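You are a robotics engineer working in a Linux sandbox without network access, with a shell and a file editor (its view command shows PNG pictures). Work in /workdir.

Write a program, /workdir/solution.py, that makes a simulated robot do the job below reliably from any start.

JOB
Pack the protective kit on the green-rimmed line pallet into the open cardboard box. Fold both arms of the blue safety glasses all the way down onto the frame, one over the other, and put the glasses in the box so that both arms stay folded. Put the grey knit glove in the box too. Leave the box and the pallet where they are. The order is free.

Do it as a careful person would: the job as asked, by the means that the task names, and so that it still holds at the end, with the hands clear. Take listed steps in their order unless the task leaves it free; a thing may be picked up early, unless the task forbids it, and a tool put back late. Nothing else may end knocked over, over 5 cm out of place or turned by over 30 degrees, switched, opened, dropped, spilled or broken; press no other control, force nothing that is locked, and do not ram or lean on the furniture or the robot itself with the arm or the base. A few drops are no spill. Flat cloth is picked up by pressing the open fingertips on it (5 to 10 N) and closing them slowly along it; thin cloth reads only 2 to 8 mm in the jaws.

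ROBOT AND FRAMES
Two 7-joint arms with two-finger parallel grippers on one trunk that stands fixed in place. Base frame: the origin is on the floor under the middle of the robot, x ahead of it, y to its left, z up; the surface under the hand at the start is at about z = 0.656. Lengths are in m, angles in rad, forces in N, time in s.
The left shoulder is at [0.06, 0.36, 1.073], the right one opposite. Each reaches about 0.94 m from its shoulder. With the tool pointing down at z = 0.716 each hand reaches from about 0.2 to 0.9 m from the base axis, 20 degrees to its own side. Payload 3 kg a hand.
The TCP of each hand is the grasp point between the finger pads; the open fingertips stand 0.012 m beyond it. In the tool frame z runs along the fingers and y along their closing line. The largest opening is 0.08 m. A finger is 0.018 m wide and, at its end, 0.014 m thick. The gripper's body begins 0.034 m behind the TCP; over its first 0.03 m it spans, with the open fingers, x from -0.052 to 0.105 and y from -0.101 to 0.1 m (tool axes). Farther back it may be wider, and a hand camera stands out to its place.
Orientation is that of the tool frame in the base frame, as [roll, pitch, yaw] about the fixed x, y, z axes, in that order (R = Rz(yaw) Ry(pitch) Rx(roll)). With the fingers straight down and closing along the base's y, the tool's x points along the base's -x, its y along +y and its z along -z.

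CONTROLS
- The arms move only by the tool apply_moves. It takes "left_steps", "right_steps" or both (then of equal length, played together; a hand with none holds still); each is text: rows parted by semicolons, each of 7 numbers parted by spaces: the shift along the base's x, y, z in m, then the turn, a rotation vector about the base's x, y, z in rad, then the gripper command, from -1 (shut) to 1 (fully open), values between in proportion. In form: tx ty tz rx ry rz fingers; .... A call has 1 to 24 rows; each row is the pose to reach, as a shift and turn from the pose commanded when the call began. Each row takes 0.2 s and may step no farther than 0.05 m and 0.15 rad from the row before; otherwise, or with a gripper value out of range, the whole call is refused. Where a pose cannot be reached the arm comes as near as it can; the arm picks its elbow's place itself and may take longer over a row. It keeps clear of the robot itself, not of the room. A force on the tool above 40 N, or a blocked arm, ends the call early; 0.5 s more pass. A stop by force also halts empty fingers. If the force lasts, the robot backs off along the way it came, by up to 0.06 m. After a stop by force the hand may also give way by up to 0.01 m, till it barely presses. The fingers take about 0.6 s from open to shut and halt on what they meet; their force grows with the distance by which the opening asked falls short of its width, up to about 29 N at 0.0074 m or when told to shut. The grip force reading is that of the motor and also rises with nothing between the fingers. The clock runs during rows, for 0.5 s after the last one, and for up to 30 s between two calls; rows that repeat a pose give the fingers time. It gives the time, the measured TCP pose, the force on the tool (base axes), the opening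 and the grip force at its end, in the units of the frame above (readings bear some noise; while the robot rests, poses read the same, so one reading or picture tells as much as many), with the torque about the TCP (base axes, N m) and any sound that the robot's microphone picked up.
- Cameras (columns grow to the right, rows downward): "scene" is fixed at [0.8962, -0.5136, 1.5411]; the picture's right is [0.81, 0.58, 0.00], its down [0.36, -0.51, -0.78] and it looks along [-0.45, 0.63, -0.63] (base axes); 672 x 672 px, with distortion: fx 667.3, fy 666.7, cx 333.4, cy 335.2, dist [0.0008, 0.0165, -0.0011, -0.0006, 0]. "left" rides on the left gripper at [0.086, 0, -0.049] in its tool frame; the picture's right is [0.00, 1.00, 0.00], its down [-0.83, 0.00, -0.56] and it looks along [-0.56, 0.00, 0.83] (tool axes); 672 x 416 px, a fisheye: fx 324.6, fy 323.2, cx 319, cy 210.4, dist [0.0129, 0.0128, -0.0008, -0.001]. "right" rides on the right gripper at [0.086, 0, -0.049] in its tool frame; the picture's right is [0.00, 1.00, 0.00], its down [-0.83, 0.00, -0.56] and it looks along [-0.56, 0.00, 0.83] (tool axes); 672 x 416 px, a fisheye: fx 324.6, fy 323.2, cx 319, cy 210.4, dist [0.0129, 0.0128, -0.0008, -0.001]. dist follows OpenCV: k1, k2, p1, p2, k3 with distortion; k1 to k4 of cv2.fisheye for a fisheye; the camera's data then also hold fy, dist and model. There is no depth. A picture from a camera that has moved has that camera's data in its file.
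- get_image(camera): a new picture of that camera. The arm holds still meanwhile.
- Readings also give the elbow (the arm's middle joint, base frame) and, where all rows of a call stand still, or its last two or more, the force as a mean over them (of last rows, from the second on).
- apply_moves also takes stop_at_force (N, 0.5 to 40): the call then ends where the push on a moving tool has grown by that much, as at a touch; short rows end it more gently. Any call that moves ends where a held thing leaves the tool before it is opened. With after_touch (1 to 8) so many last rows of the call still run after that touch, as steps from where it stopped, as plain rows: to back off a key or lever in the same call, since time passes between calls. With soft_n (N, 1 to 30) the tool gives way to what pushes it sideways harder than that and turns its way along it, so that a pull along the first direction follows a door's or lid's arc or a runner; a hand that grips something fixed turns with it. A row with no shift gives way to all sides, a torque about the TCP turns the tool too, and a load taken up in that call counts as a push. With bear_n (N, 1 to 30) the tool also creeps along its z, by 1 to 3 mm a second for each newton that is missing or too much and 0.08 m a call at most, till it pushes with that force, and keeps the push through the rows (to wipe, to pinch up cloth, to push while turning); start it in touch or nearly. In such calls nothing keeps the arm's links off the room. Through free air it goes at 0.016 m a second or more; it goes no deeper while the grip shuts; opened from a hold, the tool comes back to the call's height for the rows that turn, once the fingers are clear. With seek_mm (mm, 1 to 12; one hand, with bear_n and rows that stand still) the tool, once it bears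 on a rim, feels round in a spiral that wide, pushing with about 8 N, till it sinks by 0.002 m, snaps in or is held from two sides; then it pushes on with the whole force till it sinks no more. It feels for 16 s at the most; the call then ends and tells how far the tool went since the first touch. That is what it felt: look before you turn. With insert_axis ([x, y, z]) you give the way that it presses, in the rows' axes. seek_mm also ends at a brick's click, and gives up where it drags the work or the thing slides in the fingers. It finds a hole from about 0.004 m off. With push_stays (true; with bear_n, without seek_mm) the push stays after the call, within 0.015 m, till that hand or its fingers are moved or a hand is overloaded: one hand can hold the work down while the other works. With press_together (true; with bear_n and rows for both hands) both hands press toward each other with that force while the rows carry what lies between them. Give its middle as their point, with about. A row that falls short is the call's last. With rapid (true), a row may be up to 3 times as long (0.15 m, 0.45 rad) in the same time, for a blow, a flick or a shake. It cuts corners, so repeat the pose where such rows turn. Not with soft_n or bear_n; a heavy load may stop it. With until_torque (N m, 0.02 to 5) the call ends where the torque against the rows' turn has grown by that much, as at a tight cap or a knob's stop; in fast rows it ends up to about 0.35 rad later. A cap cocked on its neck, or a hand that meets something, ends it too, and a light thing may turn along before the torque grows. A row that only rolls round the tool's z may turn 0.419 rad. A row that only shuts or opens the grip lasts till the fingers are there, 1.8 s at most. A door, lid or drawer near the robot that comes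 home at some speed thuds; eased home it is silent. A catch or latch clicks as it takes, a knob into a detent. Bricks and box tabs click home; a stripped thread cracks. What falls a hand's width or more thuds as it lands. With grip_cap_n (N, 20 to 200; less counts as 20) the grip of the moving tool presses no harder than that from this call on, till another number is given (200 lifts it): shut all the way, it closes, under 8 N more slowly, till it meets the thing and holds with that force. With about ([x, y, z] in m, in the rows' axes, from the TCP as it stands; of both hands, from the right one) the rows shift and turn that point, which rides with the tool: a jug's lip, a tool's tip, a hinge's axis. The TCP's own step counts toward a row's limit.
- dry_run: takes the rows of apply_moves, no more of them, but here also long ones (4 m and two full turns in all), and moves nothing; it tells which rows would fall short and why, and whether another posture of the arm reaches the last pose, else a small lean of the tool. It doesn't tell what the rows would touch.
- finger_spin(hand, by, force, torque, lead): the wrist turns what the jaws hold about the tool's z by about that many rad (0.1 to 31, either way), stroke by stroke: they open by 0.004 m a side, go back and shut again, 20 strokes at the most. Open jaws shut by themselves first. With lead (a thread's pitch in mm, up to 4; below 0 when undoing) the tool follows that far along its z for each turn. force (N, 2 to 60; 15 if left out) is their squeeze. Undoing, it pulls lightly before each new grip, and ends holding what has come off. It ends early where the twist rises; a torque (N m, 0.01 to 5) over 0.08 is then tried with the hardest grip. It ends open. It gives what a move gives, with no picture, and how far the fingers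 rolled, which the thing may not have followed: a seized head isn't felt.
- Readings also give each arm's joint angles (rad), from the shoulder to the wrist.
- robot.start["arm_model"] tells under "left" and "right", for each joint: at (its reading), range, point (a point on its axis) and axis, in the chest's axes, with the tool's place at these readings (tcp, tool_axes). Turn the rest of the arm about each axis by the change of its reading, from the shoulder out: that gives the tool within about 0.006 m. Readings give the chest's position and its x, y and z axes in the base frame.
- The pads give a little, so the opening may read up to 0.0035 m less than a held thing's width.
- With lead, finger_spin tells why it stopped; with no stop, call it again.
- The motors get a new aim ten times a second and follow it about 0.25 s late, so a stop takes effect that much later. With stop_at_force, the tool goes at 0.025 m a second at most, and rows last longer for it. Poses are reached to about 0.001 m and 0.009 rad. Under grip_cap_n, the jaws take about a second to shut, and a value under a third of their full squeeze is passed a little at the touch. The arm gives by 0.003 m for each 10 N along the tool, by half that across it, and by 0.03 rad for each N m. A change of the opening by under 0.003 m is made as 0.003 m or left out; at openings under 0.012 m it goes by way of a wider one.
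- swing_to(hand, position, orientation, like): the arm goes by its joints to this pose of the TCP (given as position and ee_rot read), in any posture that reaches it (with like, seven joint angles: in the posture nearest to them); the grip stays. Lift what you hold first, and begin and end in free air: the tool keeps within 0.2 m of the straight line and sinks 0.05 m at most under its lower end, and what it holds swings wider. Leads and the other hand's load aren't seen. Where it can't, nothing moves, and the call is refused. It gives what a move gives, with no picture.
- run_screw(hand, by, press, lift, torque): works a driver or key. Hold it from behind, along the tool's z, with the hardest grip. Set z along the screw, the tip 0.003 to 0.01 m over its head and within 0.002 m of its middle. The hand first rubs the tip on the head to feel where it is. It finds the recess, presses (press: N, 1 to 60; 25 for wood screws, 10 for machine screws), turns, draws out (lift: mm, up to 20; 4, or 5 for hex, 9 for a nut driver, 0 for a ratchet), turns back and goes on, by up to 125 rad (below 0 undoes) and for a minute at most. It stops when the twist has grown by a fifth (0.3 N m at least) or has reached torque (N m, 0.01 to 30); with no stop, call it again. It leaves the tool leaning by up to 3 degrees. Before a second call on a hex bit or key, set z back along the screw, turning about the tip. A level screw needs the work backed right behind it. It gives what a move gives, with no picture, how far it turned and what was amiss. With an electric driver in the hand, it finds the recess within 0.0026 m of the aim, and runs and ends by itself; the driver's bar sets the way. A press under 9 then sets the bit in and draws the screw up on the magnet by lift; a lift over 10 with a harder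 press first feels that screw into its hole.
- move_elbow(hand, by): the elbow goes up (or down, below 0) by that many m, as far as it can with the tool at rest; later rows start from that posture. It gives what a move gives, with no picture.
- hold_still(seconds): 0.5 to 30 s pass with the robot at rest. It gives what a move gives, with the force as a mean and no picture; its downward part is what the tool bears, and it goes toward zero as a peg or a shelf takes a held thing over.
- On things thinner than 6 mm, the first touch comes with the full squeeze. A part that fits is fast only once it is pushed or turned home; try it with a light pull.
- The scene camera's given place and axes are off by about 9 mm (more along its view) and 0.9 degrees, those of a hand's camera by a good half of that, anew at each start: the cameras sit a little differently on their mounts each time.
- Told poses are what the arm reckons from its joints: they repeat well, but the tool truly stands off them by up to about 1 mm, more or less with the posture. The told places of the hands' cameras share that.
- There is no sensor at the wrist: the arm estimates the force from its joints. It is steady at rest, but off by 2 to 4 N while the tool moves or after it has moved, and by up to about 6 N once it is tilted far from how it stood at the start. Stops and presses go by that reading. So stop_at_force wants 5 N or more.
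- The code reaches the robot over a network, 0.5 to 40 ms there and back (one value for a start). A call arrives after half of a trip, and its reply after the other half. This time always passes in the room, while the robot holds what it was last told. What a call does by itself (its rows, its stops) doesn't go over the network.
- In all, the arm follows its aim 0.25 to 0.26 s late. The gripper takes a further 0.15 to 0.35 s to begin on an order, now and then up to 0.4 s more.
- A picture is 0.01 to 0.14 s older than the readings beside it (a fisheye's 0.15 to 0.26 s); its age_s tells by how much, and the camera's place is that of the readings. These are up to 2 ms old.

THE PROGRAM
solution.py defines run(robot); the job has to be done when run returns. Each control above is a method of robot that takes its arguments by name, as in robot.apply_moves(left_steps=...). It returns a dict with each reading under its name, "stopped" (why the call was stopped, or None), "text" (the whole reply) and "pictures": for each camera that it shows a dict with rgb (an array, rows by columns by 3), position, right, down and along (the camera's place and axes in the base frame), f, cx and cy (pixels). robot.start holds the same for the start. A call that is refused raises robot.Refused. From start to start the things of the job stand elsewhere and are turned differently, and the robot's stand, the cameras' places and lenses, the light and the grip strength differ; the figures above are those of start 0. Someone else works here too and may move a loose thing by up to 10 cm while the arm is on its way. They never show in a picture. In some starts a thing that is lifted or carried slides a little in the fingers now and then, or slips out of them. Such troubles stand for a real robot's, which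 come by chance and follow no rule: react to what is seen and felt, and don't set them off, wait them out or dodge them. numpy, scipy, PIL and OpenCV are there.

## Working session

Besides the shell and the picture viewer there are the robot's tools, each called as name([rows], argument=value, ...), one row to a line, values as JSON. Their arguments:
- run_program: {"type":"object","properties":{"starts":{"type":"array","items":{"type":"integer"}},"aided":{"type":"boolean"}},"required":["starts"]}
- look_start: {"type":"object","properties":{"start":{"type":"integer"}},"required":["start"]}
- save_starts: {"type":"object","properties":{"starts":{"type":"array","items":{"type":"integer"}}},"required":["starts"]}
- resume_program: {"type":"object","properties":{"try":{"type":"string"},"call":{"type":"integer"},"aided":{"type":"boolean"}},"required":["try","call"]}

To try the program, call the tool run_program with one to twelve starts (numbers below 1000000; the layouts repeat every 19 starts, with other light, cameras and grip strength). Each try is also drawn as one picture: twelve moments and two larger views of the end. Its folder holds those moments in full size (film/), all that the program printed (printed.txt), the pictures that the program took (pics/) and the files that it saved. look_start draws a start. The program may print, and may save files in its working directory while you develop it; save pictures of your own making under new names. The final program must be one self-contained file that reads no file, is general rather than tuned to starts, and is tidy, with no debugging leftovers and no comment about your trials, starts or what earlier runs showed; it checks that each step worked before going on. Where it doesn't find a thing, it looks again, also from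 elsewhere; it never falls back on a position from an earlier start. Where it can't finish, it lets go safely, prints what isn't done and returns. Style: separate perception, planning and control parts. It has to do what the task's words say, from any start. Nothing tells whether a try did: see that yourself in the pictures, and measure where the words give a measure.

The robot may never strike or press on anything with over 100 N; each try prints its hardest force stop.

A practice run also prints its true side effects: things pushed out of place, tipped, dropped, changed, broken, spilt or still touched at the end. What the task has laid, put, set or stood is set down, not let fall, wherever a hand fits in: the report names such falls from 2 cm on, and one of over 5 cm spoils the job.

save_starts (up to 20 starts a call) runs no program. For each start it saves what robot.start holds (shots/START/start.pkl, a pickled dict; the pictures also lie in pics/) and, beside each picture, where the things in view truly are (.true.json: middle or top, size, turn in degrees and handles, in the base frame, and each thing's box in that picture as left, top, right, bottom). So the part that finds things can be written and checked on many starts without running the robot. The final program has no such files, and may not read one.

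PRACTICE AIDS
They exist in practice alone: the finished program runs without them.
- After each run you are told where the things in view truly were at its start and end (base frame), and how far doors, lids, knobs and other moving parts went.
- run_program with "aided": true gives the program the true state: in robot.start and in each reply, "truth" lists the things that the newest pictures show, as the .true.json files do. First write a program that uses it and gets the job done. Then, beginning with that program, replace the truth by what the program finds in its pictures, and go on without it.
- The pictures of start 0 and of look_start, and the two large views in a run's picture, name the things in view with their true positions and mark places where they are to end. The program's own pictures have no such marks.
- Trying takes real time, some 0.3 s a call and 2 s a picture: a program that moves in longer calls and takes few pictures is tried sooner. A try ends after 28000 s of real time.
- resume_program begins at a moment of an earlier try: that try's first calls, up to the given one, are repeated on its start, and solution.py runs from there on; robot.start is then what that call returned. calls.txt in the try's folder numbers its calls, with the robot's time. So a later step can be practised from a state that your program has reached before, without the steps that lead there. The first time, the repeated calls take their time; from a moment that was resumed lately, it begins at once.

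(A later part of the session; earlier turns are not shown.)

```bash
cd /workdir/dev; cat p1_geometry.py p1b_things.py p2a_view.py
```

```text
"""Fold the safety glasses and pack them, with the knit glove, into the open box.

The file has five parts: geometry, perception, planning, control and the job itself.
Lengths are in metres, angles in radians, and poses in the robot's base frame.
"""
from copy import copy
from dataclasses import dataclass, field, replace
from functools import cached_property
from itertools import product

import cv2
import numpy as np
from scipy.optimize import least_squares
from scipy.spatial import cKDTree
from scipy.spatial.transform import Rotation

# ======================================================================================
# Geometry: the shapes of the things and of the hand
# ======================================================================================

X, Y, Z = np.eye(3)
HANDS = ("right", "left")
FULL_OPENING = 0.08
FINGERTIP = 0.012                           # the fingertips stand this far beyond the TCP
CAMERA_IN_TOOL = np.array([0.086, 0.0, -0.049])
CAMERA_PITCH = 0.595                        # the hand camera's lean from the tool's z

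BOX_HEIGHT = 0.240
BOX_FLOOR = 0.006                           # thickness of the box's bottom
BOX_INNER = np.array([0.181, 0.136])        # half sizes
BOX_RIM = np.array([0.189, 0.1435])
BOX_FLAPS = np.array([0.204, 0.159])
BOX_FLAP_HEIGHT = 0.110                     # lower edge of the flaps that hang outside


def unit(v):
    v = np.asarray(v, float)
    return v / np.linalg.norm(v, axis=-1, keepdims=True)


def turn(vector):
    """Rotation matrix of a rotation vector."""
    return Rotation.from_rotvec(vector).as_matrix()


def turn_between(start, end):
    """Rotation vector that takes one orientation to another."""
    return Rotation.from_matrix(end @ np.swapaxes(start, -1, -2)).as_rotvec()


def heading(angle):
    return np.array([np.cos(angle), np.sin(angle), 0.0])


def azimuth(v):
    return np.arctan2(v[..., 1], v[..., 0])


def wrap(angle):
    return (angle + np.pi) % (2 * np.pi) - np.pi


def tool_down(yaw, lean=0.0, toward=0.0):
    """Tool pointing down, its camera facing `yaw`, the wrist leaning by `lean` to `toward`."""
    upright = turn(Z * yaw) @ np.diag([-1.0, 1.0, -1.0])
    return turn(np.cross(Z, heading(toward)) * lean) @ upright


def resample(points, step):
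    """Evenly spaced points along a polyline."""
    points = np.asarray(points, float)
    length = np.r_[0, np.cumsum(np.linalg.norm(np.diff(points, axis=0), axis=1))]
    at = np.linspace(0, length[-1], int(np.ceil(length[-1] / step)) + 1)
    return np.column_stack([np.interp(at, length, column) for column in points.T])


def rectangle_distance(points, half):
    """Signed distance of 2D points from a centred rectangle."""
    gap = np.abs(points) - half
    return np.linalg.norm(np.maximum(gap, 0), axis=-1) + np.minimum(gap.max(axis=-1), 0)


@dataclass
class Box:
    """The open box: the middle of its underside and the heading of its long side."""
    origin: np.ndarray
    yaw: float

    @property
    def rim(self):
        return self.origin[2] + BOX_HEIGHT

    @property
    def floor(self):
        return self.origin[2] + BOX_FLOOR

    def local(self, points):
        return (np.asarray(points) - self.origin) @ turn(Z * self.yaw)

    def world(self, points):
        return np.asarray(points) @ turn(Z * self.yaw).T + self.origin

    def corners(self, half, height):
        return self.world([[a * half[0], b * half[1], height] for a, b in ((1, 1), (-1, 1), (-1, -1), (1, -1))])

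    def hull(self):
        return np.vstack([self.corners(BOX_RIM, BOX_HEIGHT), self.corners(BOX_RIM - 0.005, 0.0),
                          self.corners((BOX_FLAPS[0], BOX_INNER[1]), BOX_FLAP_HEIGHT),
                          self.corners((BOX_INNER[0], BOX_FLAPS[1]), BOX_FLAP_HEIGHT)])

    def contains(self, points, margin=0.0):
        local = self.local(points)
        return (rectangle_distance(local[..., :2], BOX_INNER) < -margin) & (local[..., 2] < BOX_HEIGHT)

    def wall_distance(self, points):
        local = self.local(points)
        flat = np.maximum(rectangle_distance(local[..., :2], BOX_FLAPS),
                          -rectangle_distance(local[..., :2], BOX_INNER))
        above = local[..., 2] - BOX_HEIGHT
        return np.hypot(np.maximum(flat, 0), np.maximum(above, 0)) + np.minimum(np.maximum(flat, above), 0)

    def hides(self, eye, points):
        """Whether a wall stands between the eye and each point."""
        eye, points = self.local(eye), self.local(points)
        hidden = np.zeros(points.shape[:-1], bool)
        for axis, side in product((0, 1), (-1, 1)):
            span = points[..., axis] - eye[..., axis]
            share = (side * BOX_RIM[axis] - eye[..., axis]) / np.where(np.abs(span) < 1e-9, 1e-9, span)
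            hit = eye + share[..., None] * (points - eye)
            hidden |= ((share > 0) & (share < 1) & (hit[..., 2] < BOX_HEIGHT)
                       & (np.abs(hit[..., 1 - axis]) < BOX_FLAPS[1 - axis]))
        return hidden


# The glasses' own frame: u runs from the left hinge to the right one, v from the lens's
# lower edge to the brow bar, and w from the front of the lens towards the ears.
LEFT_ARM, RIGHT_ARM = 0, 1
HINGES = np.array([[-0.072, 0.015, 0.041], [0.072, 0.023, 0.041]])
FOLD_STOP = np.radians(88)
FOLD_TOLERANCE = np.radians(9)      # how far pictures may misjudge a folded arm
ROD_RADIUS = 0.0027
HALF_BROW = np.array([[0.013, 0.0218, 0.0056], [0.033, 0.0218, 0.0070], [0.048, 0.0218, 0.0125],
                      [0.060, 0.0218, 0.0225], [0.0684, 0.0218, 0.0345], [0.072, 0.0218, 0.041]])
BROW = np.vstack([HALF_BROW[::-1] * [-1, 1, 1], HALF_BROW])
LENS_EDGES = np.vstack([BROW * [1, 0, 1] + [0, v, -0.0056] for v in (-0.0225, 0.0225)])
# One arm, as (distance from the hinge, bend inward, bend along v).
ARM_SHAPE = np.array([[0.0, 0.0, 0.0], [0.045, -0.0022, 0.0005], [0.0887, -0.0006, -0.003], [0.1116, 0.0056, -0.0213]])

# The glove's own frame: x runs from the middle of the hem to the fingers, y to the thumb.
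GLOVE_OUTLINE = 0.001 * np.array([
    (0, 29), (57, 30), (65, 38), (73, 58), (85, 71), (104, 81), (110, 79), (114, 71), (101, 60), (91, 47),
    (98, 42), (127, 51), (155, 60), (166, 58), (166, 46), (139, 31), (166, 28), (177, 21), (175, 12),
    (153, 2), (174, -4), (180, -12), (175, -20), (145, -25), (166, -41), (168, -50), (158, -53),
    (128, -45), (98, -40), (68, -37), (51, -30), (1, -29)])
GLOVE_THICKNESS = 0.028
GLOVE_HEM = np.array([0.003, 0.0, 0.016])


@dataclass
class Thing:
    """A loose thing's pose."""
    origin: np.ndarray
    axes: np.ndarray

    def world(self, points):
        return np.asarray(points) @ self.axes.T + self.origin

    @property
    def yaw(self):
        return azimuth(self.axes[:, 0])


@dataclass
class Glasses(Thing):
    folds: np.ndarray = field(default_factory=lambda: np.zeros(2))

    @staticmethod
    def arm_axes(arm, fold):
        """Rows: along the arm, inward from it, and along its hinge, in the glasses' frame."""
        side = np.sign(HINGES[arm, 0])
        return np.array([[-side * np.sin(fold), 0, np.cos(fold)], [-side * np.cos(fold), 0, -np.sin(fold)], Y])

    def arm(self, arm, fold=None):
        fold = self.folds[arm] if fold is None else fold
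        return self.world(HINGES[arm] + ARM_SHAPE @ self.arm_axes(arm, fold))

    def rods(self):
        """The blue parts as polylines: left arm, right arm, brow bar."""
        return [self.arm(LEFT_ARM), self.arm(RIGHT_ARM), self.world(BROW)]

    def points(self):
        return np.vstack([resample(rod, 0.008) for rod in self.rods()] + [self.world(LENS_EDGES)])

    @property
    def middle(self):
        return self.world([0, 0, 0.025])

    @property
    def lowest(self):
        arms = np.vstack([self.arm(LEFT_ARM), self.arm(RIGHT_ARM)])
        return min(self.world(LENS_EDGES)[:, 2].min(), arms[:, 2].min() - ROD_RADIUS)

    @property
    def base(self):
        return np.array([*self.middle[:2], self.lowest])

    @property
    def open_arms(self):
        return [arm for arm in (LEFT_ARM, RIGHT_ARM) if self.folds[arm] < FOLD_STOP - FOLD_TOLERANCE]

    def with_folded(self, arm):
        return replace(self, folds=np.where(np.arange(2) == arm, FOLD_STOP, self.folds))

    @property
    def nearest_way(self):
        """The one of the frame's own six directions that points most nearly up."""
        up = self.axes[2]
        return np.sign(up) * (np.abs(up) == np.abs(up).max())

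    @property
    def lens_down(self):
        return self.axes[2, 2] > 0.9


@dataclass
class Glove(Thing):
    thumb: int = 1      # +1 with the thumb on the left of the fingers' direction, else -1

    def outline(self):
        flat = resample(np.vstack([GLOVE_OUTLINE, GLOVE_OUTLINE[:1]]), 0.012)
        return np.column_stack([flat[:, 0], flat[:, 1] * self.thumb, np.full(len(flat), GLOVE_HEM[2])])

    def points(self):
        palm = [(x, y, GLOVE_THICKNESS) for x in np.arange(0.01, 0.16, 0.02) for y in (-0.015, 0.015)]
        return self.world(np.vstack([self.outline(), palm]))

    @property
    def base(self):
        return self.world([0.085, 0.005 * self.thumb, 0.0])

    @property
    def hem(self):
        return self.world(GLOVE_HEM)


# ======================================================================================
# Perception: cameras, colour masks, and model fits for the box, glasses, glove and pallet
# ======================================================================================

class Camera:
    """What is learned about one camera: its colour balance and the error of its mount."""

    def __init__(self, picture):
        self.mount = np.zeros(6)    # shift, then turn, in the camera's own axes
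        self.gains = self._white_balance(np.asarray(picture["rgb"], float).reshape(-1, 3))

    @staticmethod
    def _white_balance(colours):
        """Channel gains that make the light, nearly colourless parts of a picture grey."""
        colours = colours[(colours.max(axis=1) < 250) & (colours.min(axis=1) > 0.7 * colours.max(axis=1))]
        light = np.log(colours[colours.sum(axis=1) >= np.percentile(colours.sum(axis=1), 80)] + 1)
        return np.exp(-np.median(light - light.mean(axis=1, keepdims=True), axis=0))


class View:
    """One picture, colour-balanced, with the place and lens of its camera."""

    def __init__(self, camera, picture, opening=FULL_OPENING):
        self.camera, self.opening = camera, opening
        self.rgb = (np.asarray(picture["rgb"]) * camera.gains).astype(np.float32)
        self.hue, self.saturation, self.value = cv2.split(cv2.cvtColor(self.rgb / 255, cv2.COLOR_RGB2HSV))
        self.told_position = np.array(picture["position"], float)
        self.told_axes = Rotation.from_matrix(
            np.column_stack([picture["right"], picture["down"], picture["along"]])).as_matrix()
        self.matrix = np.array([[picture["f"], 0, picture["cx"]], [0, picture["fy"], picture["cy"]], [0, 0, 1.0]])
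        self.dist = np.array(picture["dist"], float)
        self.fisheye = picture["model"] == "fisheye"

    @cached_property
    def blue_hue(self):
        """For each pixel, the hue of the purest blue near it, which blurred edges do not sway."""
        weight = (self.saturation * self.value) ** 4 * ((self.hue > 195) & (self.hue < 265)) + 1e-12
        return cv2.GaussianBlur(weight * self.hue, (0, 0), 2) / cv2.GaussianBlur(weight, (0, 0), 2)

    def pose(self, mount=None):
        mount = self.camera.mount if mount is None else mount
        return self.told_position + self.told_axes @ mount[:3], self.told_axes @ turn(mount[3:])

    def remounted(self, mounts):
        """This view as it would be if its camera had the mount given for it in `mounts`."""
        view = copy(self)
        view.camera = copy(self.camera)
        view.camera.mount = mounts.get(self.camera, self.camera.mount)
        return view

    @property
    def eye(self):
        return self.pose()[0]

    def project(self, points):
        eye, axes = self.pose()
        x, y, z = np.moveaxis((np.asarray(points) - eye) @ axes, -1, 0)
        k = self.dist
        if self.fisheye:
            radius = np.hypot(x, y) + 1e-12
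            angle = np.minimum(np.arctan2(radius, z), 1.6)
            scale = angle * np.polyval([k[3], k[2], k[1], k[0], 1], angle ** 2) / radius
            x, y = x * scale, y * scale
        else:
            x, y = np.clip(x / np.maximum(z, 1e-3), -2, 2), np.clip(y / np.maximum(z, 1e-3), -2, 2)
            square = x * x + y * y
            scale = np.polyval([k[4], k[1], k[0], 1], square)
            x, y = (x * scale + 2 * k[2] * x * y + k[3] * (square + 2 * x * x),
                    y * scale + 2 * k[3] * x * y + k[2] * (square + 2 * y * y))
        return np.stack([x, y], axis=-1) * self.matrix.diagonal()[:2] + self.matrix[:2, 2]

    def bearings(self, pixels):
        """Unit rays through these pixels, in the camera's own axes."""
        pixels = np.ascontiguousarray(pixels, float).reshape(-1, 1, 2)
        if not len(pixels):
            return np.zeros((0, 3))
        undistort = cv2.fisheye.undistortPoints if self.fisheye else cv2.undistortPoints
        flat = undistort(pixels, self.matrix, self.dist).reshape(-1, 2)
        return unit(np.column_stack([flat, np.ones(len(flat))]))

    def rays(self, pixels):
        return self.bearings(pixels) @ self.pose()[1].T

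    def on_plane(self, pixels, height):
        """Where the pixels' rays meet a level plane; far away for those that never do."""
        rays = self.rays(pixels)
        return self.eye + rays * ((height - self.eye[2]) / np.minimum(rays[:, 2], -1e-3))[:, None]

    def usable(self, pixels):
        """Whether the pixels lie in the picture, and not on the hand that carries the camera."""
        x, y = np.moveaxis(pixels, -1, 0)
        rows, columns = self.rgb.shape[:2]
        inside = (x > 3) & (x < columns - 4) & (y > 3) & (y < rows - 4)
        if not self.fisheye:
            return inside
        x, y = (x - self.matrix[0, 2]) / self.matrix[0, 0], (y - self.matrix[1, 2]) / self.matrix[1, 1]
        return inside & clear_of_hand(x, y, self.opening)

    def sample(self, image, points):
        """The image's values where the points show."""
        x, y = np.moveaxis(np.rint(self.project(points)).astype(int), -1, 0)
        return image[np.clip(y, 0, image.shape[0] - 1), np.clip(x, 0, image.shape[1] - 1)]

    def sees(self, points, box=None):
        seen = self.usable(self.project(points))
        return seen if box is None else seen & ~box.hides(self.eye, points)


def clear_of_hand(x, y, opening):
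    """Whether a hand camera has a free view at these angles to the right and down."""
    gap = np.arctan(opening / 2 / 0.1) - 0.08
    on_finger = (y > 0.19) & (np.abs(x) > gap) & (np.abs(x) < gap + 0.30 + 0.9 * (y - 0.19))
    return (np.hypot(x, y) < 1.02) & (y < 0.50) & ~on_finger


def colour_mask(view, hues, saturation, chroma):
    return ((view.hue > hues[0]) & (view.hue < hues[1]) & (view.saturation > saturation)
            & (view.saturation * view.value > chroma))


def closed(mask, size=3):
    return cv2.morphologyEx(mask.astype(np.uint8), cv2.MORPH_CLOSE, np.ones((size, size), np.uint8)) > 0


def edge_of(mask):
    return mask & (cv2.erode(mask.astype(np.uint8), cv2.getStructuringElement(cv2.MORPH_CROSS, (3, 3))) == 0)


def pixels_of(mask):
    return np.argwhere(mask)[:, ::-1].astype(float)


def thinned(rows, count):
    """At most `count` of the rows, spread over all of them."""
    return rows[np.random.default_rng(0).permutation(len(rows))[:count]]


def frame_mask(view):
    """The deep blue of the glasses, followed into the shade from where it is bright."""
    chroma_nearby = cv2.dilate(view.saturation * view.value, np.ones((7, 7), np.uint8))
    faint = closed(colour_mask(view, (227, 258), 0.42, np.clip(0.4 * chroma_nearby, 0.04, 0.11)) & (view.blue_hue > 229))
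    _, patches = cv2.connectedComponents(cv2.dilate(faint.astype(np.uint8), np.ones((5, 5), np.uint8)))
    return faint & np.isin(patches, patches[colour_mask(view, (227, 258), 0.45, 0.11)])


def cuff_mask(view):
    """The lighter blue of the glove's hem."""
    return colour_mask(view, (205, 240), 0.38, 0.06) & (view.blue_hue < 229)


def cardboard_mask(view):
    return closed(colour_mask(view, (18, 55), np.where(view.value > 0.65, 0.17, 0.25), 0.05), 5)


def ray_offsets(eye, rays, starts, ends, radius):
    """The angle by which each ray misses the nearest of some straight rods; negative within one."""
    start, span = starts - eye, ends - starts
    start_along, span_along = rays @ start.T, rays @ span.T
    product_across = (start * span).sum(axis=1) - start_along * span_along
    span_across = (span * span).sum(axis=1) - span_along ** 2
    share = np.clip(-product_across / (span_across + 1e-12), 0, 1)
    square = (start * start).sum(axis=1) - start_along ** 2 + 2 * share * product_across + share ** 2 * span_across
    across = np.sqrt(np.maximum(square, 1e-12))
    return ((across - radius) / np.hypot(across, start_along + share * span_along)).min(axis=1)
```

```bash
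cd /workdir/dev; cat p2b_find.py p3a_arm.py
```

```text
def softened(residuals, scale):
    """Residuals whose squares grow only slowly beyond `scale`, so that strays count little."""
    return np.sign(residuals) * scale * np.sqrt(np.log1p((residuals / scale) ** 2))


def within_reach(points):
    return (points[..., 0] > 0.18) & (np.hypot(points[..., 0], points[..., 1]) < 1.15)


def densest_spot(points, radius):
    """The middle of the largest cluster of points, or None if there are hardly any."""
    points = thinned(points[within_reach(points)], 1500)
    if len(points) < 8:
        return None
    members = max(cKDTree(points).query_ball_point(points, radius), key=len)
    return points[members].mean(axis=0) if len(members) >= 8 else None


def spot_colour(views, mask_of, height, radius):
    """Roughly where most of a colour lies on a level plane."""
    return densest_spot(np.vstack([v.on_plane(pixels_of(mask_of(v)), height) for v in views]), radius)


# ---- the box ----

def box_outline(view, near):
    """Pixels on the outline of the patches of cardboard that lie around the place `near`."""
    count, labels, stats, middles = cv2.connectedComponentsWithStats(cardboard_mask(view).astype(np.uint8))
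    off = np.linalg.norm(view.on_plane(middles, near[2]) - near, axis=1)
    patches = [i for i in range(1, count) if stats[i, cv2.CC_STAT_AREA] > 1200 and off[i] < 0.4]
    contours, _ = cv2.findContours(np.isin(labels, patches).astype(np.uint8), cv2.RETR_EXTERNAL,
                                   cv2.CHAIN_APPROX_NONE)
    pixels = np.vstack([c[:, 0] for c in contours] + [np.zeros((0, 2), int)])
    sharp = cv2.dilate(view.saturation * view.value, np.ones((5, 5), np.uint8)) > 0.10      # not a fade into shade
    return pixels[view.usable(pixels) & sharp[pixels[:, 1], pixels[:, 0]]][::4]


def silhouette_gaps(box, eye, rays):
    """How far each ray passes outside the box's silhouette, measured level with the rim."""
    def level(directions):
        return directions[:, :2] * ((box.rim - eye[2]) / np.minimum(directions[:, 2], -1e-3))[:, None]
    corners = level(box.hull() - eye)
    corners = corners[cv2.convexHull(corners.astype(np.float32), returnPoints=False)[:, 0]]
    edges = unit(np.roll(corners, -1, axis=0) - corners)
    outward = np.column_stack([edges[:, 1], -edges[:, 0]])
    return (level(rays) @ outward.T - (corners * outward).sum(axis=1)).max(axis=1)


def box_match(view, box):
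    """The share of the cardboard's outline that lies on the box's silhouette; None if too little shows."""
    outline = box_outline(view, box.origin + Z * 0.6 * BOX_HEIGHT)
    if len(outline) < 60 or view.eye[2] < box.rim + 0.05:
        return None
    return np.mean(np.abs(silhouette_gaps(box, view.eye, view.rays(outline))) < 0.008)


def fit_box(views, near, table, tolerance):
    """The box standing on `table` whose silhouette best fits the views, or None."""
    above = np.array([near[0], near[1], table + 0.6 * BOX_HEIGHT])
    sights = [(v.eye, v.rays(box_outline(v, above))) for v in views if v.eye[2] > table + BOX_HEIGHT + 0.05]
    sights = [(eye, rays) for eye, rays in sights if len(rays) > 30]
    if not sights:
        return None

    def as_box(x):
        return Box(np.array([x[0], x[1], table]), x[2])

    def gaps(x):
        return np.concatenate([silhouette_gaps(as_box(x), eye, rays) for eye, rays in sights])

    fits = []
    for yaw in np.arange(6) * np.pi / 6:
        x = np.array([near[0], near[1], yaw])
        for scale in (0.05, 0.015, tolerance):
            fit = least_squares(lambda x: softened(gaps(x), scale), x, x_scale=[0.01, 0.01, 0.05], max_nfev=20)
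            x = fit.x
        fits.append(fit)
    x = min(fits, key=lambda fit: fit.cost).x
    return as_box(x) if np.mean(np.abs(gaps(x)) < 2 * tolerance) > 0.4 else None


def box_has_moved(view, box):
    """Whether the view shows the box clearly somewhere else."""
    match = box_match(view, box)
    if match is None or match > 0.6:
        return False
    other = fit_box([view], box.origin, box.origin[2], 0.004)
    return other is not None and (box_match(view, other) or 0.0) > match + 0.25


# ---- the glasses ----

MOUNT_SPREAD = np.array([0.004, 0.004, 0.008, 0.008, 0.008, 0.008])
EDGE_BLUR = 0.0017          # the angle by which a colour mask overgrows a thing's edge
RESTING_WAYS = [turn(X * angle) for angle in (0, np.pi / 2, -np.pi / 2, np.pi)]


def frame_bearings(view, near, count=300):
    """Bearings of the outline of the deep blue, where its rays pass close to the place `near`."""
    pixels = pixels_of(edge_of(frame_mask(view)))
    pixels = pixels[view.usable(pixels)]
    passing = np.linalg.norm(np.cross(view.rays(pixels), near - view.eye), axis=1)
    landing = np.linalg.norm(view.on_plane(pixels, near[2]) - near, axis=1)
    return thinned(view.bearings(pixels[(passing < 0.19) & (landing < 0.3)]), count)


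def rod_offsets(glasses, eye, rays, slack=0.0):
    """The angle by which each ray passes outside the outline of the blue parts, grown by `slack`."""
    rods = glasses.rods()
    starts, ends = np.vstack([rod[:-1] for rod in rods]), np.vstack([rod[1:] for rod in rods])
    return ray_offsets(eye, rays, starts, ends, ROD_RADIUS + slack) - EDGE_BLUR


def rod_distance(view, glasses):
    return np.linalg.norm(np.vstack(glasses.rods()) - view.eye, axis=1).mean()


def fit_glasses(views, guess, support, support_spread=0.001, calibrate=(), scales=(0.015, 0.005, 0.0015)):
    """Refine the pose and folds of glasses that rest at the height `support`.

    Also fits the mounts of the cameras in `calibrate`. Returns the glasses and those mounts.
    """
    sights = [(view, frame_bearings(view, guess.middle), rod_distance(view, guess)) for view in views]
    sights = [sight for sight in sights if len(sight[1]) > 20]

    def unpack(x):
        mounts = {camera: x[8 + 6 * i:14 + 6 * i] for i, camera in enumerate(calibrate)}
        return Glasses(guess.origin + x[:3], turn(x[3:6]) @ guess.axes, x[6:8]), mounts

    def residuals(x, scale):
        glasses, mounts = unpack(x)
        lying = np.r_[(glasses.lowest - support) / support_spread, np.cross(glasses.axes[2], guess.nearest_way) / 0.02]
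        parts = [softened(lying, 3.0), x[:3] / 0.05, (x[6:8] - guess.folds) / 1.0]
        parts += [mount / MOUNT_SPREAD for mount in mounts.values()]
        for view, bearings, distance in sights:
            eye, axes = view.pose(mounts.get(view.camera))
            offsets = distance * rod_offsets(glasses, eye, bearings @ axes.T)
            parts.append(softened(offsets, scale) * 5000 / np.sqrt(len(offsets)))
        return np.concatenate(parts)

    x = np.concatenate([np.zeros(6), np.clip(guess.folds, 0, FOLD_STOP)] + [c.mount for c in calibrate])
    low, high = np.full(len(x), -np.inf), np.full(len(x), np.inf)
    low[6:8], high[6:8] = -0.04, FOLD_STOP + 0.04
    size = np.r_[[0.005] * 3, [0.05] * 5, np.tile(MOUNT_SPREAD, len(calibrate))]
    for scale in scales:
        x = least_squares(residuals, x, bounds=(low, high), x_scale=size, args=(scale,), max_nfev=25, ftol=1e-4).x
    return unpack(x)


def glasses_match(view, glasses, box, slack=0.002):
    """From 0 to 1: how well the blue in the view and the modelled rods cover each other.

    None if the view shows too little of the place to tell.
    """
    points = np.vstack([resample(rod, 0.004) for rod in glasses.rods()])
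    points = points[view.sees(points, box)]
    if len(points) < 25:
        return None
    rays = frame_bearings(view, glasses.middle) @ view.pose()[1].T
    if len(rays) < 10:
        return 0.0
    explained = np.mean(rod_offsets(glasses, view.eye, rays, slack) < 0)
    to_blue = cv2.distanceTransform((~frame_mask(view)).astype(np.uint8), cv2.DIST_L2, 3)
    pixel = np.linalg.norm(points - view.eye, axis=1) / view.matrix[0, 0]
    return min(explained, np.mean(view.sample(to_blue, points) * pixel <= slack))


def worst_match(views, glasses, box, slack=0.002):
    matches = [glasses_match(view, glasses, box, slack) for view in views]
    return min((m for m in matches if m is not None), default=0.0)


def glasses_have_moved(view, glasses, box):
    match = glasses_match(view, glasses, box, 0.005)
    return match is not None and match < 0.8


def guess_glasses(view, near, support, count):
    """The likeliest poses of glasses that rest on `support` around the place `near`."""
    rays = frame_bearings(view, near, 80) @ view.pose()[1].T
    if len(rays) < 20:
        return []
    sight, guesses = rays.mean(axis=0), []
    for way, folds in product(RESTING_WAYS, product((0, FOLD_STOP / 2, FOLD_STOP), repeat=2)):
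        shape = Glasses(np.zeros(3), way, np.array(folds))
        points = np.vstack([resample(rod, 0.01) for rod in shape.rods()])
        scored = []
        for yaw in np.arange(24) * np.pi / 12:
            spin = turn(Z * yaw)
            origin = np.array([*view.eye[:2], support - shape.lowest])
            for _ in range(3):
                offsets = points @ spin.T + origin - view.eye
                mean = np.average(unit(offsets), axis=0, weights=1 / np.linalg.norm(offsets, axis=1))
                origin = origin + offsets[:, 2].mean() * (sight / sight[2] - mean / mean[2])
            apart = np.sqrt(np.maximum(2 - 2 * rays @ unit(points @ spin.T + origin - view.eye).T, 0))
            scored.append((apart.min(axis=0).mean() + apart.min(axis=1).mean(),
                           Glasses(origin, spin @ way, shape.folds)))
        guesses += sorted(scored, key=lambda pair: pair[0])[:2]
    return [glasses for _, glasses in sorted(guesses, key=lambda pair: pair[0])[:count]]


def search_glasses(views, near, support, box, calibrate=()):
    """Find the glasses around `near`, however they lie. Returns them, the fitted mounts and their match."""
    best = None, {}, 0.0
    for guess in [guess for view in views[-2:] for guess in guess_glasses(view, near, support, 6)]:
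        glasses, mounts = fit_glasses(views, guess, support, calibrate=calibrate)
        match = worst_match([view.remounted(mounts) for view in views], glasses, box)
        if match > best[2] + 0.01:
            best = glasses, mounts, match
        if match > 0.97 and len(views) > 1:
            break
    return best


# ---- the glove ----

def glove_probes():
    """Points just inside the glove's outline and points just outside it, in its own frame."""
    grid = np.array(list(product(np.arange(-0.014, 0.195, 0.003), np.arange(-0.068, 0.097, 0.003))))
    outline = (GLOVE_OUTLINE * 1000).astype(np.float32)
    depth = np.array([cv2.pointPolygonTest(outline, tuple(p * 1000), True) for p in grid])
    beyond_hem = grid[:, 0] > 0.009
    return grid[(depth > 0.5) & (depth < 8) & beyond_hem], grid[(depth < -0.5) & (depth > -8) & beyond_hem]


GLOVE_INSIDE, GLOVE_OUTSIDE = glove_probes()


def find_hems(view, height):
    """Patches of the hem's blue that have the hem's length, as (middle, direction) on a plane."""
    count, labels = cv2.connectedComponents(closed(cuff_mask(view), 5).astype(np.uint8))
    hems = []
    for label in np.flatnonzero(np.bincount(labels.ravel(), minlength=count) >= 15)[1:]:
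        points = view.on_plane(pixels_of(labels == label), height)
        middle = points.mean(axis=0)
        along = np.linalg.svd(points - middle, full_matrices=False)[2][0]
        if within_reach(middle) and 0.035 < np.ptp(points @ along) < 0.085:
            hems.append((middle, along))
    return hems


class GloveProbe:
    """Tells how well the glove's outline fits a view, at poses (x, y, yaw) near that of `glove`."""

    def __init__(self, view, glove, box):
        self.view, self.glove = view, glove
        self.pose = np.array([*glove.origin[:2], glove.yaw])
        self.inside, self.outside = (flat[view.sees(self.spread(self.pose, flat), box)]
                                     for flat in (GLOVE_INSIDE, GLOVE_OUTSIDE))
        self.share_seen = min(len(self.inside) / len(GLOVE_INSIDE), len(self.outside) / len(GLOVE_OUTSIDE))
        logs = np.log(cv2.GaussianBlur(view.rgb, (0, 0), 0.8) + 4)
        palm = np.array(list(product((0.02, 0.04, 0.06, 0.08), (-0.012, 0, 0.012))))
        difference = logs - np.median(view.sample(logs, self.spread(self.pose, palm)), axis=0)
        brightness = difference.mean(axis=2)
        tint = np.linalg.norm(difference - brightness[..., None], axis=2)
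        self.likeness = np.exp(-(brightness / 0.8) ** 2 - (tint / 0.07) ** 2)

    def spread(self, pose, flat):
        flat = np.column_stack([flat[:, 0], flat[:, 1] * self.glove.thumb, np.zeros(len(flat))])
        return flat @ turn(Z * pose[2]).T + [pose[0], pose[1], self.glove.hem[2]]

    def contrast(self, pose):
        """How much more like the palm's colour it is just inside the outline than just outside."""
        inside, outside = (self.view.sample(self.likeness, self.spread(pose, flat)).mean()
                           for flat in (self.inside, self.outside))
        return inside - outside


def fit_glove(view, guess, box, spread):
    """Lay the glove's outline on the view, about within `spread` of `guess`. Returns it and its contrast."""
    probe = GloveProbe(view, guess, box)
    if probe.share_seen < 0.4:
        return None, 0.0

    def merit(pose):
        return probe.contrast(pose) - 0.02 * (np.linalg.norm(pose[:2] - guess.origin[:2]) / spread) ** 2

    pose = probe.pose
    for size in (spread, 0.004, 0.004, 0.002, 0.001):
        pose = max((pose + size * np.array(step) * [1, 1, 15] for step in product((-1, 0, 1), repeat=3)), key=merit)
    return Glove(np.array([*pose[:2], guess.origin[2]]), turn(Z * pose[2]), guess.thumb), probe.contrast(pose)


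def glove_has_moved(view, glove, box):
    """Whether the glove's outline no longer fits the view, or fits it better somewhere else."""
    probe = GloveProbe(view, glove, box)
    if probe.share_seen < 0.2:
        return False
    shifts = np.array(list(product(np.linspace(-0.032, 0.032, 17), repeat=2)))
    contrasts = np.array([probe.contrast(probe.pose + [*shift, 0.0]) for shift in shifts])
    here = contrasts[np.linalg.norm(shifts, axis=1) < 0.009].max()
    return here < max(0.2, contrasts.max() - 0.03)


def find_glove(view, table, box, expected=None):
    """The glove lying flat on the pallet or on the box's floor, or None.

    It is looked for at each patch of the hem's colour and, failing that, where it is `expected`.
    """
    fits = [(None, 0.2)]
    for support, in_box in ((table, False), (box.floor, True)):
        for hem, along in find_hems(view, support + GLOVE_HEM[2]):
            if box.contains(hem) == in_box and not box.hides(view.eye, hem):
                for side, thumb in product((-1, 1), repeat=2):
                    axes = turn(Z * (azimuth(along) + side * np.pi / 2))
                    fits.append(fit_glove(view, Glove(hem - axes @ GLOVE_HEM, axes, thumb), box, 0.004))
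    if expected is not None:
        glove, contrast = fit_glove(view, expected, box, 0.01)
        fits.append((glove, contrast - 0.15))
    return max(fits, key=lambda fit: fit[1])[0]


# ---- the pallet ----

def clutter_mask(view):
    """Whatever stands out from the pallet's dark top: its rim, the rollers, small parts."""
    around = cv2.medianBlur(np.clip(view.value * 255, 0, 255).astype(np.uint8), 31) / 255
    light = (view.value > 1.5 * around + 0.07) | (view.value > 0.6) | colour_mask(view, (135, 180), 0.35, 0.08)
    _, labels, stats, _ = cv2.connectedComponentsWithStats(closed(light).astype(np.uint8))
    longest = stats[:, [cv2.CC_STAT_WIDTH, cv2.CC_STAT_HEIGHT]].max(axis=1)
    return light & (longest[labels] > 10)


class BareTop:
    """A map of the pallet's top around a place: how far each spot is from the rim or any thing."""
    CELL, CELLS = 0.003, 360

    def __init__(self, views, around, table, box):
        self.corner = np.array([around[0], around[1], table]) - (X + Y) * self.CELL * self.CELLS / 2
        cells = self.corner + self.CELL * np.moveaxis(np.indices((self.CELLS, self.CELLS, 1)), 0, -1)[:, :, 0]
        seen, taken = np.zeros((2, self.CELLS, self.CELLS), bool)
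        for view in views:
            screens = cv2.dilate((frame_mask(view) | cardboard_mask(view)).astype(np.uint8), np.ones((7, 7), np.uint8))
            shown = view.sees(cells, box) & (view.sample(screens, cells) == 0)
            shown &= np.linalg.norm(cells - view.eye, axis=-1) < 0.62
            seen |= shown
            taken |= shown & view.sample(clutter_mask(view), cells)
        from_box = rectangle_distance(box.local(cells)[..., :2], BOX_FLAPS)
        room = cv2.distanceTransform((seen & ~taken & (from_box > 0)).astype(np.uint8), cv2.DIST_L2, 5) * self.CELL
        _, regions = cv2.connectedComponents((room > 0.012).astype(np.uint8))
        pallet = np.bincount(regions[(from_box < 0.2) & (regions > 0)], minlength=2)[1:].argmax() + 1
        self.room = room * (regions == pallet)

    def room_at(self, points):
        index = np.clip(np.rint((points - self.corner)[..., :2] / self.CELL).astype(int), 0, self.CELLS - 1)
        return self.room[index[..., 0], index[..., 1]]


# ======================================================================================
# Planning: the arm's kinematics and body, and the search for clear tool paths
# ======================================================================================

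def hand_spheres():
    """Spheres (x, y, z, radius) in the tool frame that fill the gripper's body and flange."""
    spheres = [(0, y, -0.053, 0.020) for y in np.linspace(-0.083, 0.083, 9)]
    spheres += [(0, y, -0.076, 0.031) for y in np.linspace(-0.073, 0.073, 7)]
    spheres += [(-0.038, y, z, 0.017) for y in (-0.009, 0.009) for z in (-0.056, -0.078)]
    spheres += [(0.090, 0, -0.062, 0.027), (0.062, 0, -0.080, 0.015), (0.040, 0, -0.090, 0.015)]
    spheres += [(0, 0, -0.125, 0.047), (0, 0, -0.160, 0.047), (0, 0.07, -0.125, 0.030), (0, -0.07, -0.125, 0.030)]
    return np.array(spheres)


def finger_spheres(opening):
    """Spheres in the tool frame that fill the fingers at this opening."""
    return np.array([(0, side * (opening / 2 + out), z, radius) for side in (-1, 1)
                     for out, z, radius in ((0.007, 0.003, 0.009), (0.010, -0.012, 0.011), (0.014, -0.027, 0.013))])


class ArmModel:
    """One arm's kinematics and bulk. All methods work on many postures at once."""

    def __init__(self, model, chest):
        self.zero = np.array(model["at"])
        self.limits = np.array(model["range"])
        self.points = np.array(model["point"]) + chest
        self.axes = unit(model["axis"])
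        self.tcp = np.array(model["tcp"]) + chest
        self.tool_axes = Rotation.from_matrix(np.array(model["tool_axes"]).T).as_matrix()
        self.cross = np.array([np.cross(np.eye(3), axis) for axis in self.axes])
        self.shoulder = self.points[0]
        self.link_spheres = self._link_spheres()

    def _link_spheres(self):
        """Spheres that fill the elbow, forearm and wrist, as {joint: (x, y, z, radius) rows}."""
        elbow, wrist, down = self.points[3], self.points[4], self.tool_axes[:, 2]
        ahead = self.points[6] - wrist
        ahead = unit(ahead - down * (ahead @ down))
        side = np.cross(down, ahead) * np.sign(self.shoulder[1])      # the arms are mirror images
        along = self.axes[4] * np.sign(self.axes[4] @ (wrist - elbow))
        forearm = [(0.055, 0.0, 0.058), (0.082, 0.0, 0.054), (0.088, 0.05, 0.042), (0.084, 0.09, 0.042),
                   (0.072, 0.13, 0.043), (0.045, 0.17, 0.048), (0.015, 0.21, 0.058), (0.0, 0.26, 0.062),
                   (0.0, 0.32, 0.065)]
        head = [(0.0, 0.0, 0.053), (0.045, 0.0, 0.053), (0.088, -0.035, 0.049), (0.088, 0.015, 0.049)]
        return {3: np.array([[*elbow, 0.09]]),
                4: np.array([[*(wrist + side * s - along * back), r] for s, back, r in forearm]),
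                5: np.array([[*(wrist + ahead * a + down * d), r] for a, d, r in head])}

    def frames(self, joints):
        """Each link's rigid motion from the reference posture, as (rotations, shifts)."""
        rotation, shift, frames = np.eye(3)[None], np.zeros((1, 3)), []
        for point, cross, angle in zip(self.points, self.cross, (np.atleast_2d(joints) - self.zero).T):
            angle = angle[:, None, None]
            step = np.eye(3) + np.sin(angle) * cross + (1 - np.cos(angle)) * (cross @ cross)
            shift = shift + (rotation @ (point - step @ point)[..., None])[..., 0]
            rotation = rotation @ step
            frames.append((rotation, shift))
        return frames

    def tool(self, frames):
        rotation, shift = frames[6]
        return rotation @ self.tcp + shift, rotation @ self.tool_axes

    def follow(self, joints, position, orientation, rounds=3, roll=None):
        """Move the joints to a tool pose by the least change, as the robot's controller does.

        With `roll`, the upper arm's roll joint is held at that angle instead.
        Returns the joints and how far the pose is missed.
        """
        joints = np.array(joints, float)
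        if roll is not None:
            joints[:, 2] = roll
        for left in range(rounds, -1, -1):
            frames = self.frames(joints)
            tcp, axes = self.tool(frames)
            error = np.hstack([position - tcp, 0.2 * turn_between(axes, orientation)])
            if not left:
                return joints, np.linalg.norm(error, axis=1)
            spin = np.stack([r @ axis for (r, _), axis in zip(frames, self.axes)], axis=1)
            pivot = np.stack([r @ point + s for (r, s), point in zip(frames, self.points)], axis=1)
            jacobian = np.concatenate([np.cross(spin, tcp[:, None] - pivot), 0.2 * spin], axis=2)
            if roll is not None:
                jacobian[:, 2] = 0
            normal = jacobian.transpose(0, 2, 1) @ jacobian + 2e-5 * np.eye(6)
            step = (jacobian @ np.linalg.solve(normal, error[..., None]))[..., 0]
            step *= np.minimum(1, 0.4 / (np.abs(step).max(axis=1, keepdims=True) + 1e-9))
            joints = np.clip(joints + step, *self.limits.T)

    def posture(self, position, orientation, roll=0.0):
        """The elbow-up posture, with an unflipped wrist, for each tool pose."""
        position, orientation = np.atleast_2d(position), np.reshape(orientation, (-1, 3, 3))
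        seed = np.tile([0.0, 0.1, 0.0, 2.0, 0.0, 1.04, 0.0], (len(position), 1))
        seed[:, 0] = azimuth(position - self.shoulder) * np.sign(self.axes[0, 2])
        _, axes = self.tool(self.frames(seed))
        spin = turn_between(axes, orientation)[:, 2] * np.sign(self.axes[6, 2])
        middle = self.limits[6].mean()
        seed[:, 6] = np.clip(middle + wrap(spin - middle), *self.limits[6])
        return self.follow(seed, position, orientation, rounds=12, roll=roll)

    def slack(self, joints):
        """Distance from the nearest joint limit, counting a stretched elbow as one."""
        to_limits = np.minimum(joints - self.limits[:, 0], self.limits[:, 1] - joints).min(axis=1)
        return np.minimum(to_limits, joints[:, 3] - 0.5)

    def body(self, joints, extra):
        """Centres and radii of the arm's spheres; `extra` adds spheres in the tool frame."""
        frames = self.frames(joints)
        tcp, axes = self.tool(frames)
        groups = [(spheres, *frames[joint]) for joint, spheres in self.link_spheres.items()]
        groups += [(HAND_SPHERES, axes, tcp), (extra, axes, tcp)]
        centres = [s[..., :3] @ rotation.transpose(0, 2, 1) + shift[:, None] for s, rotation, shift in groups]
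        radii = [s[..., 3].reshape(-1, s.shape[-2])[0] for s, _, _ in groups]
        return np.concatenate(centres, axis=1), np.concatenate(radii)
```

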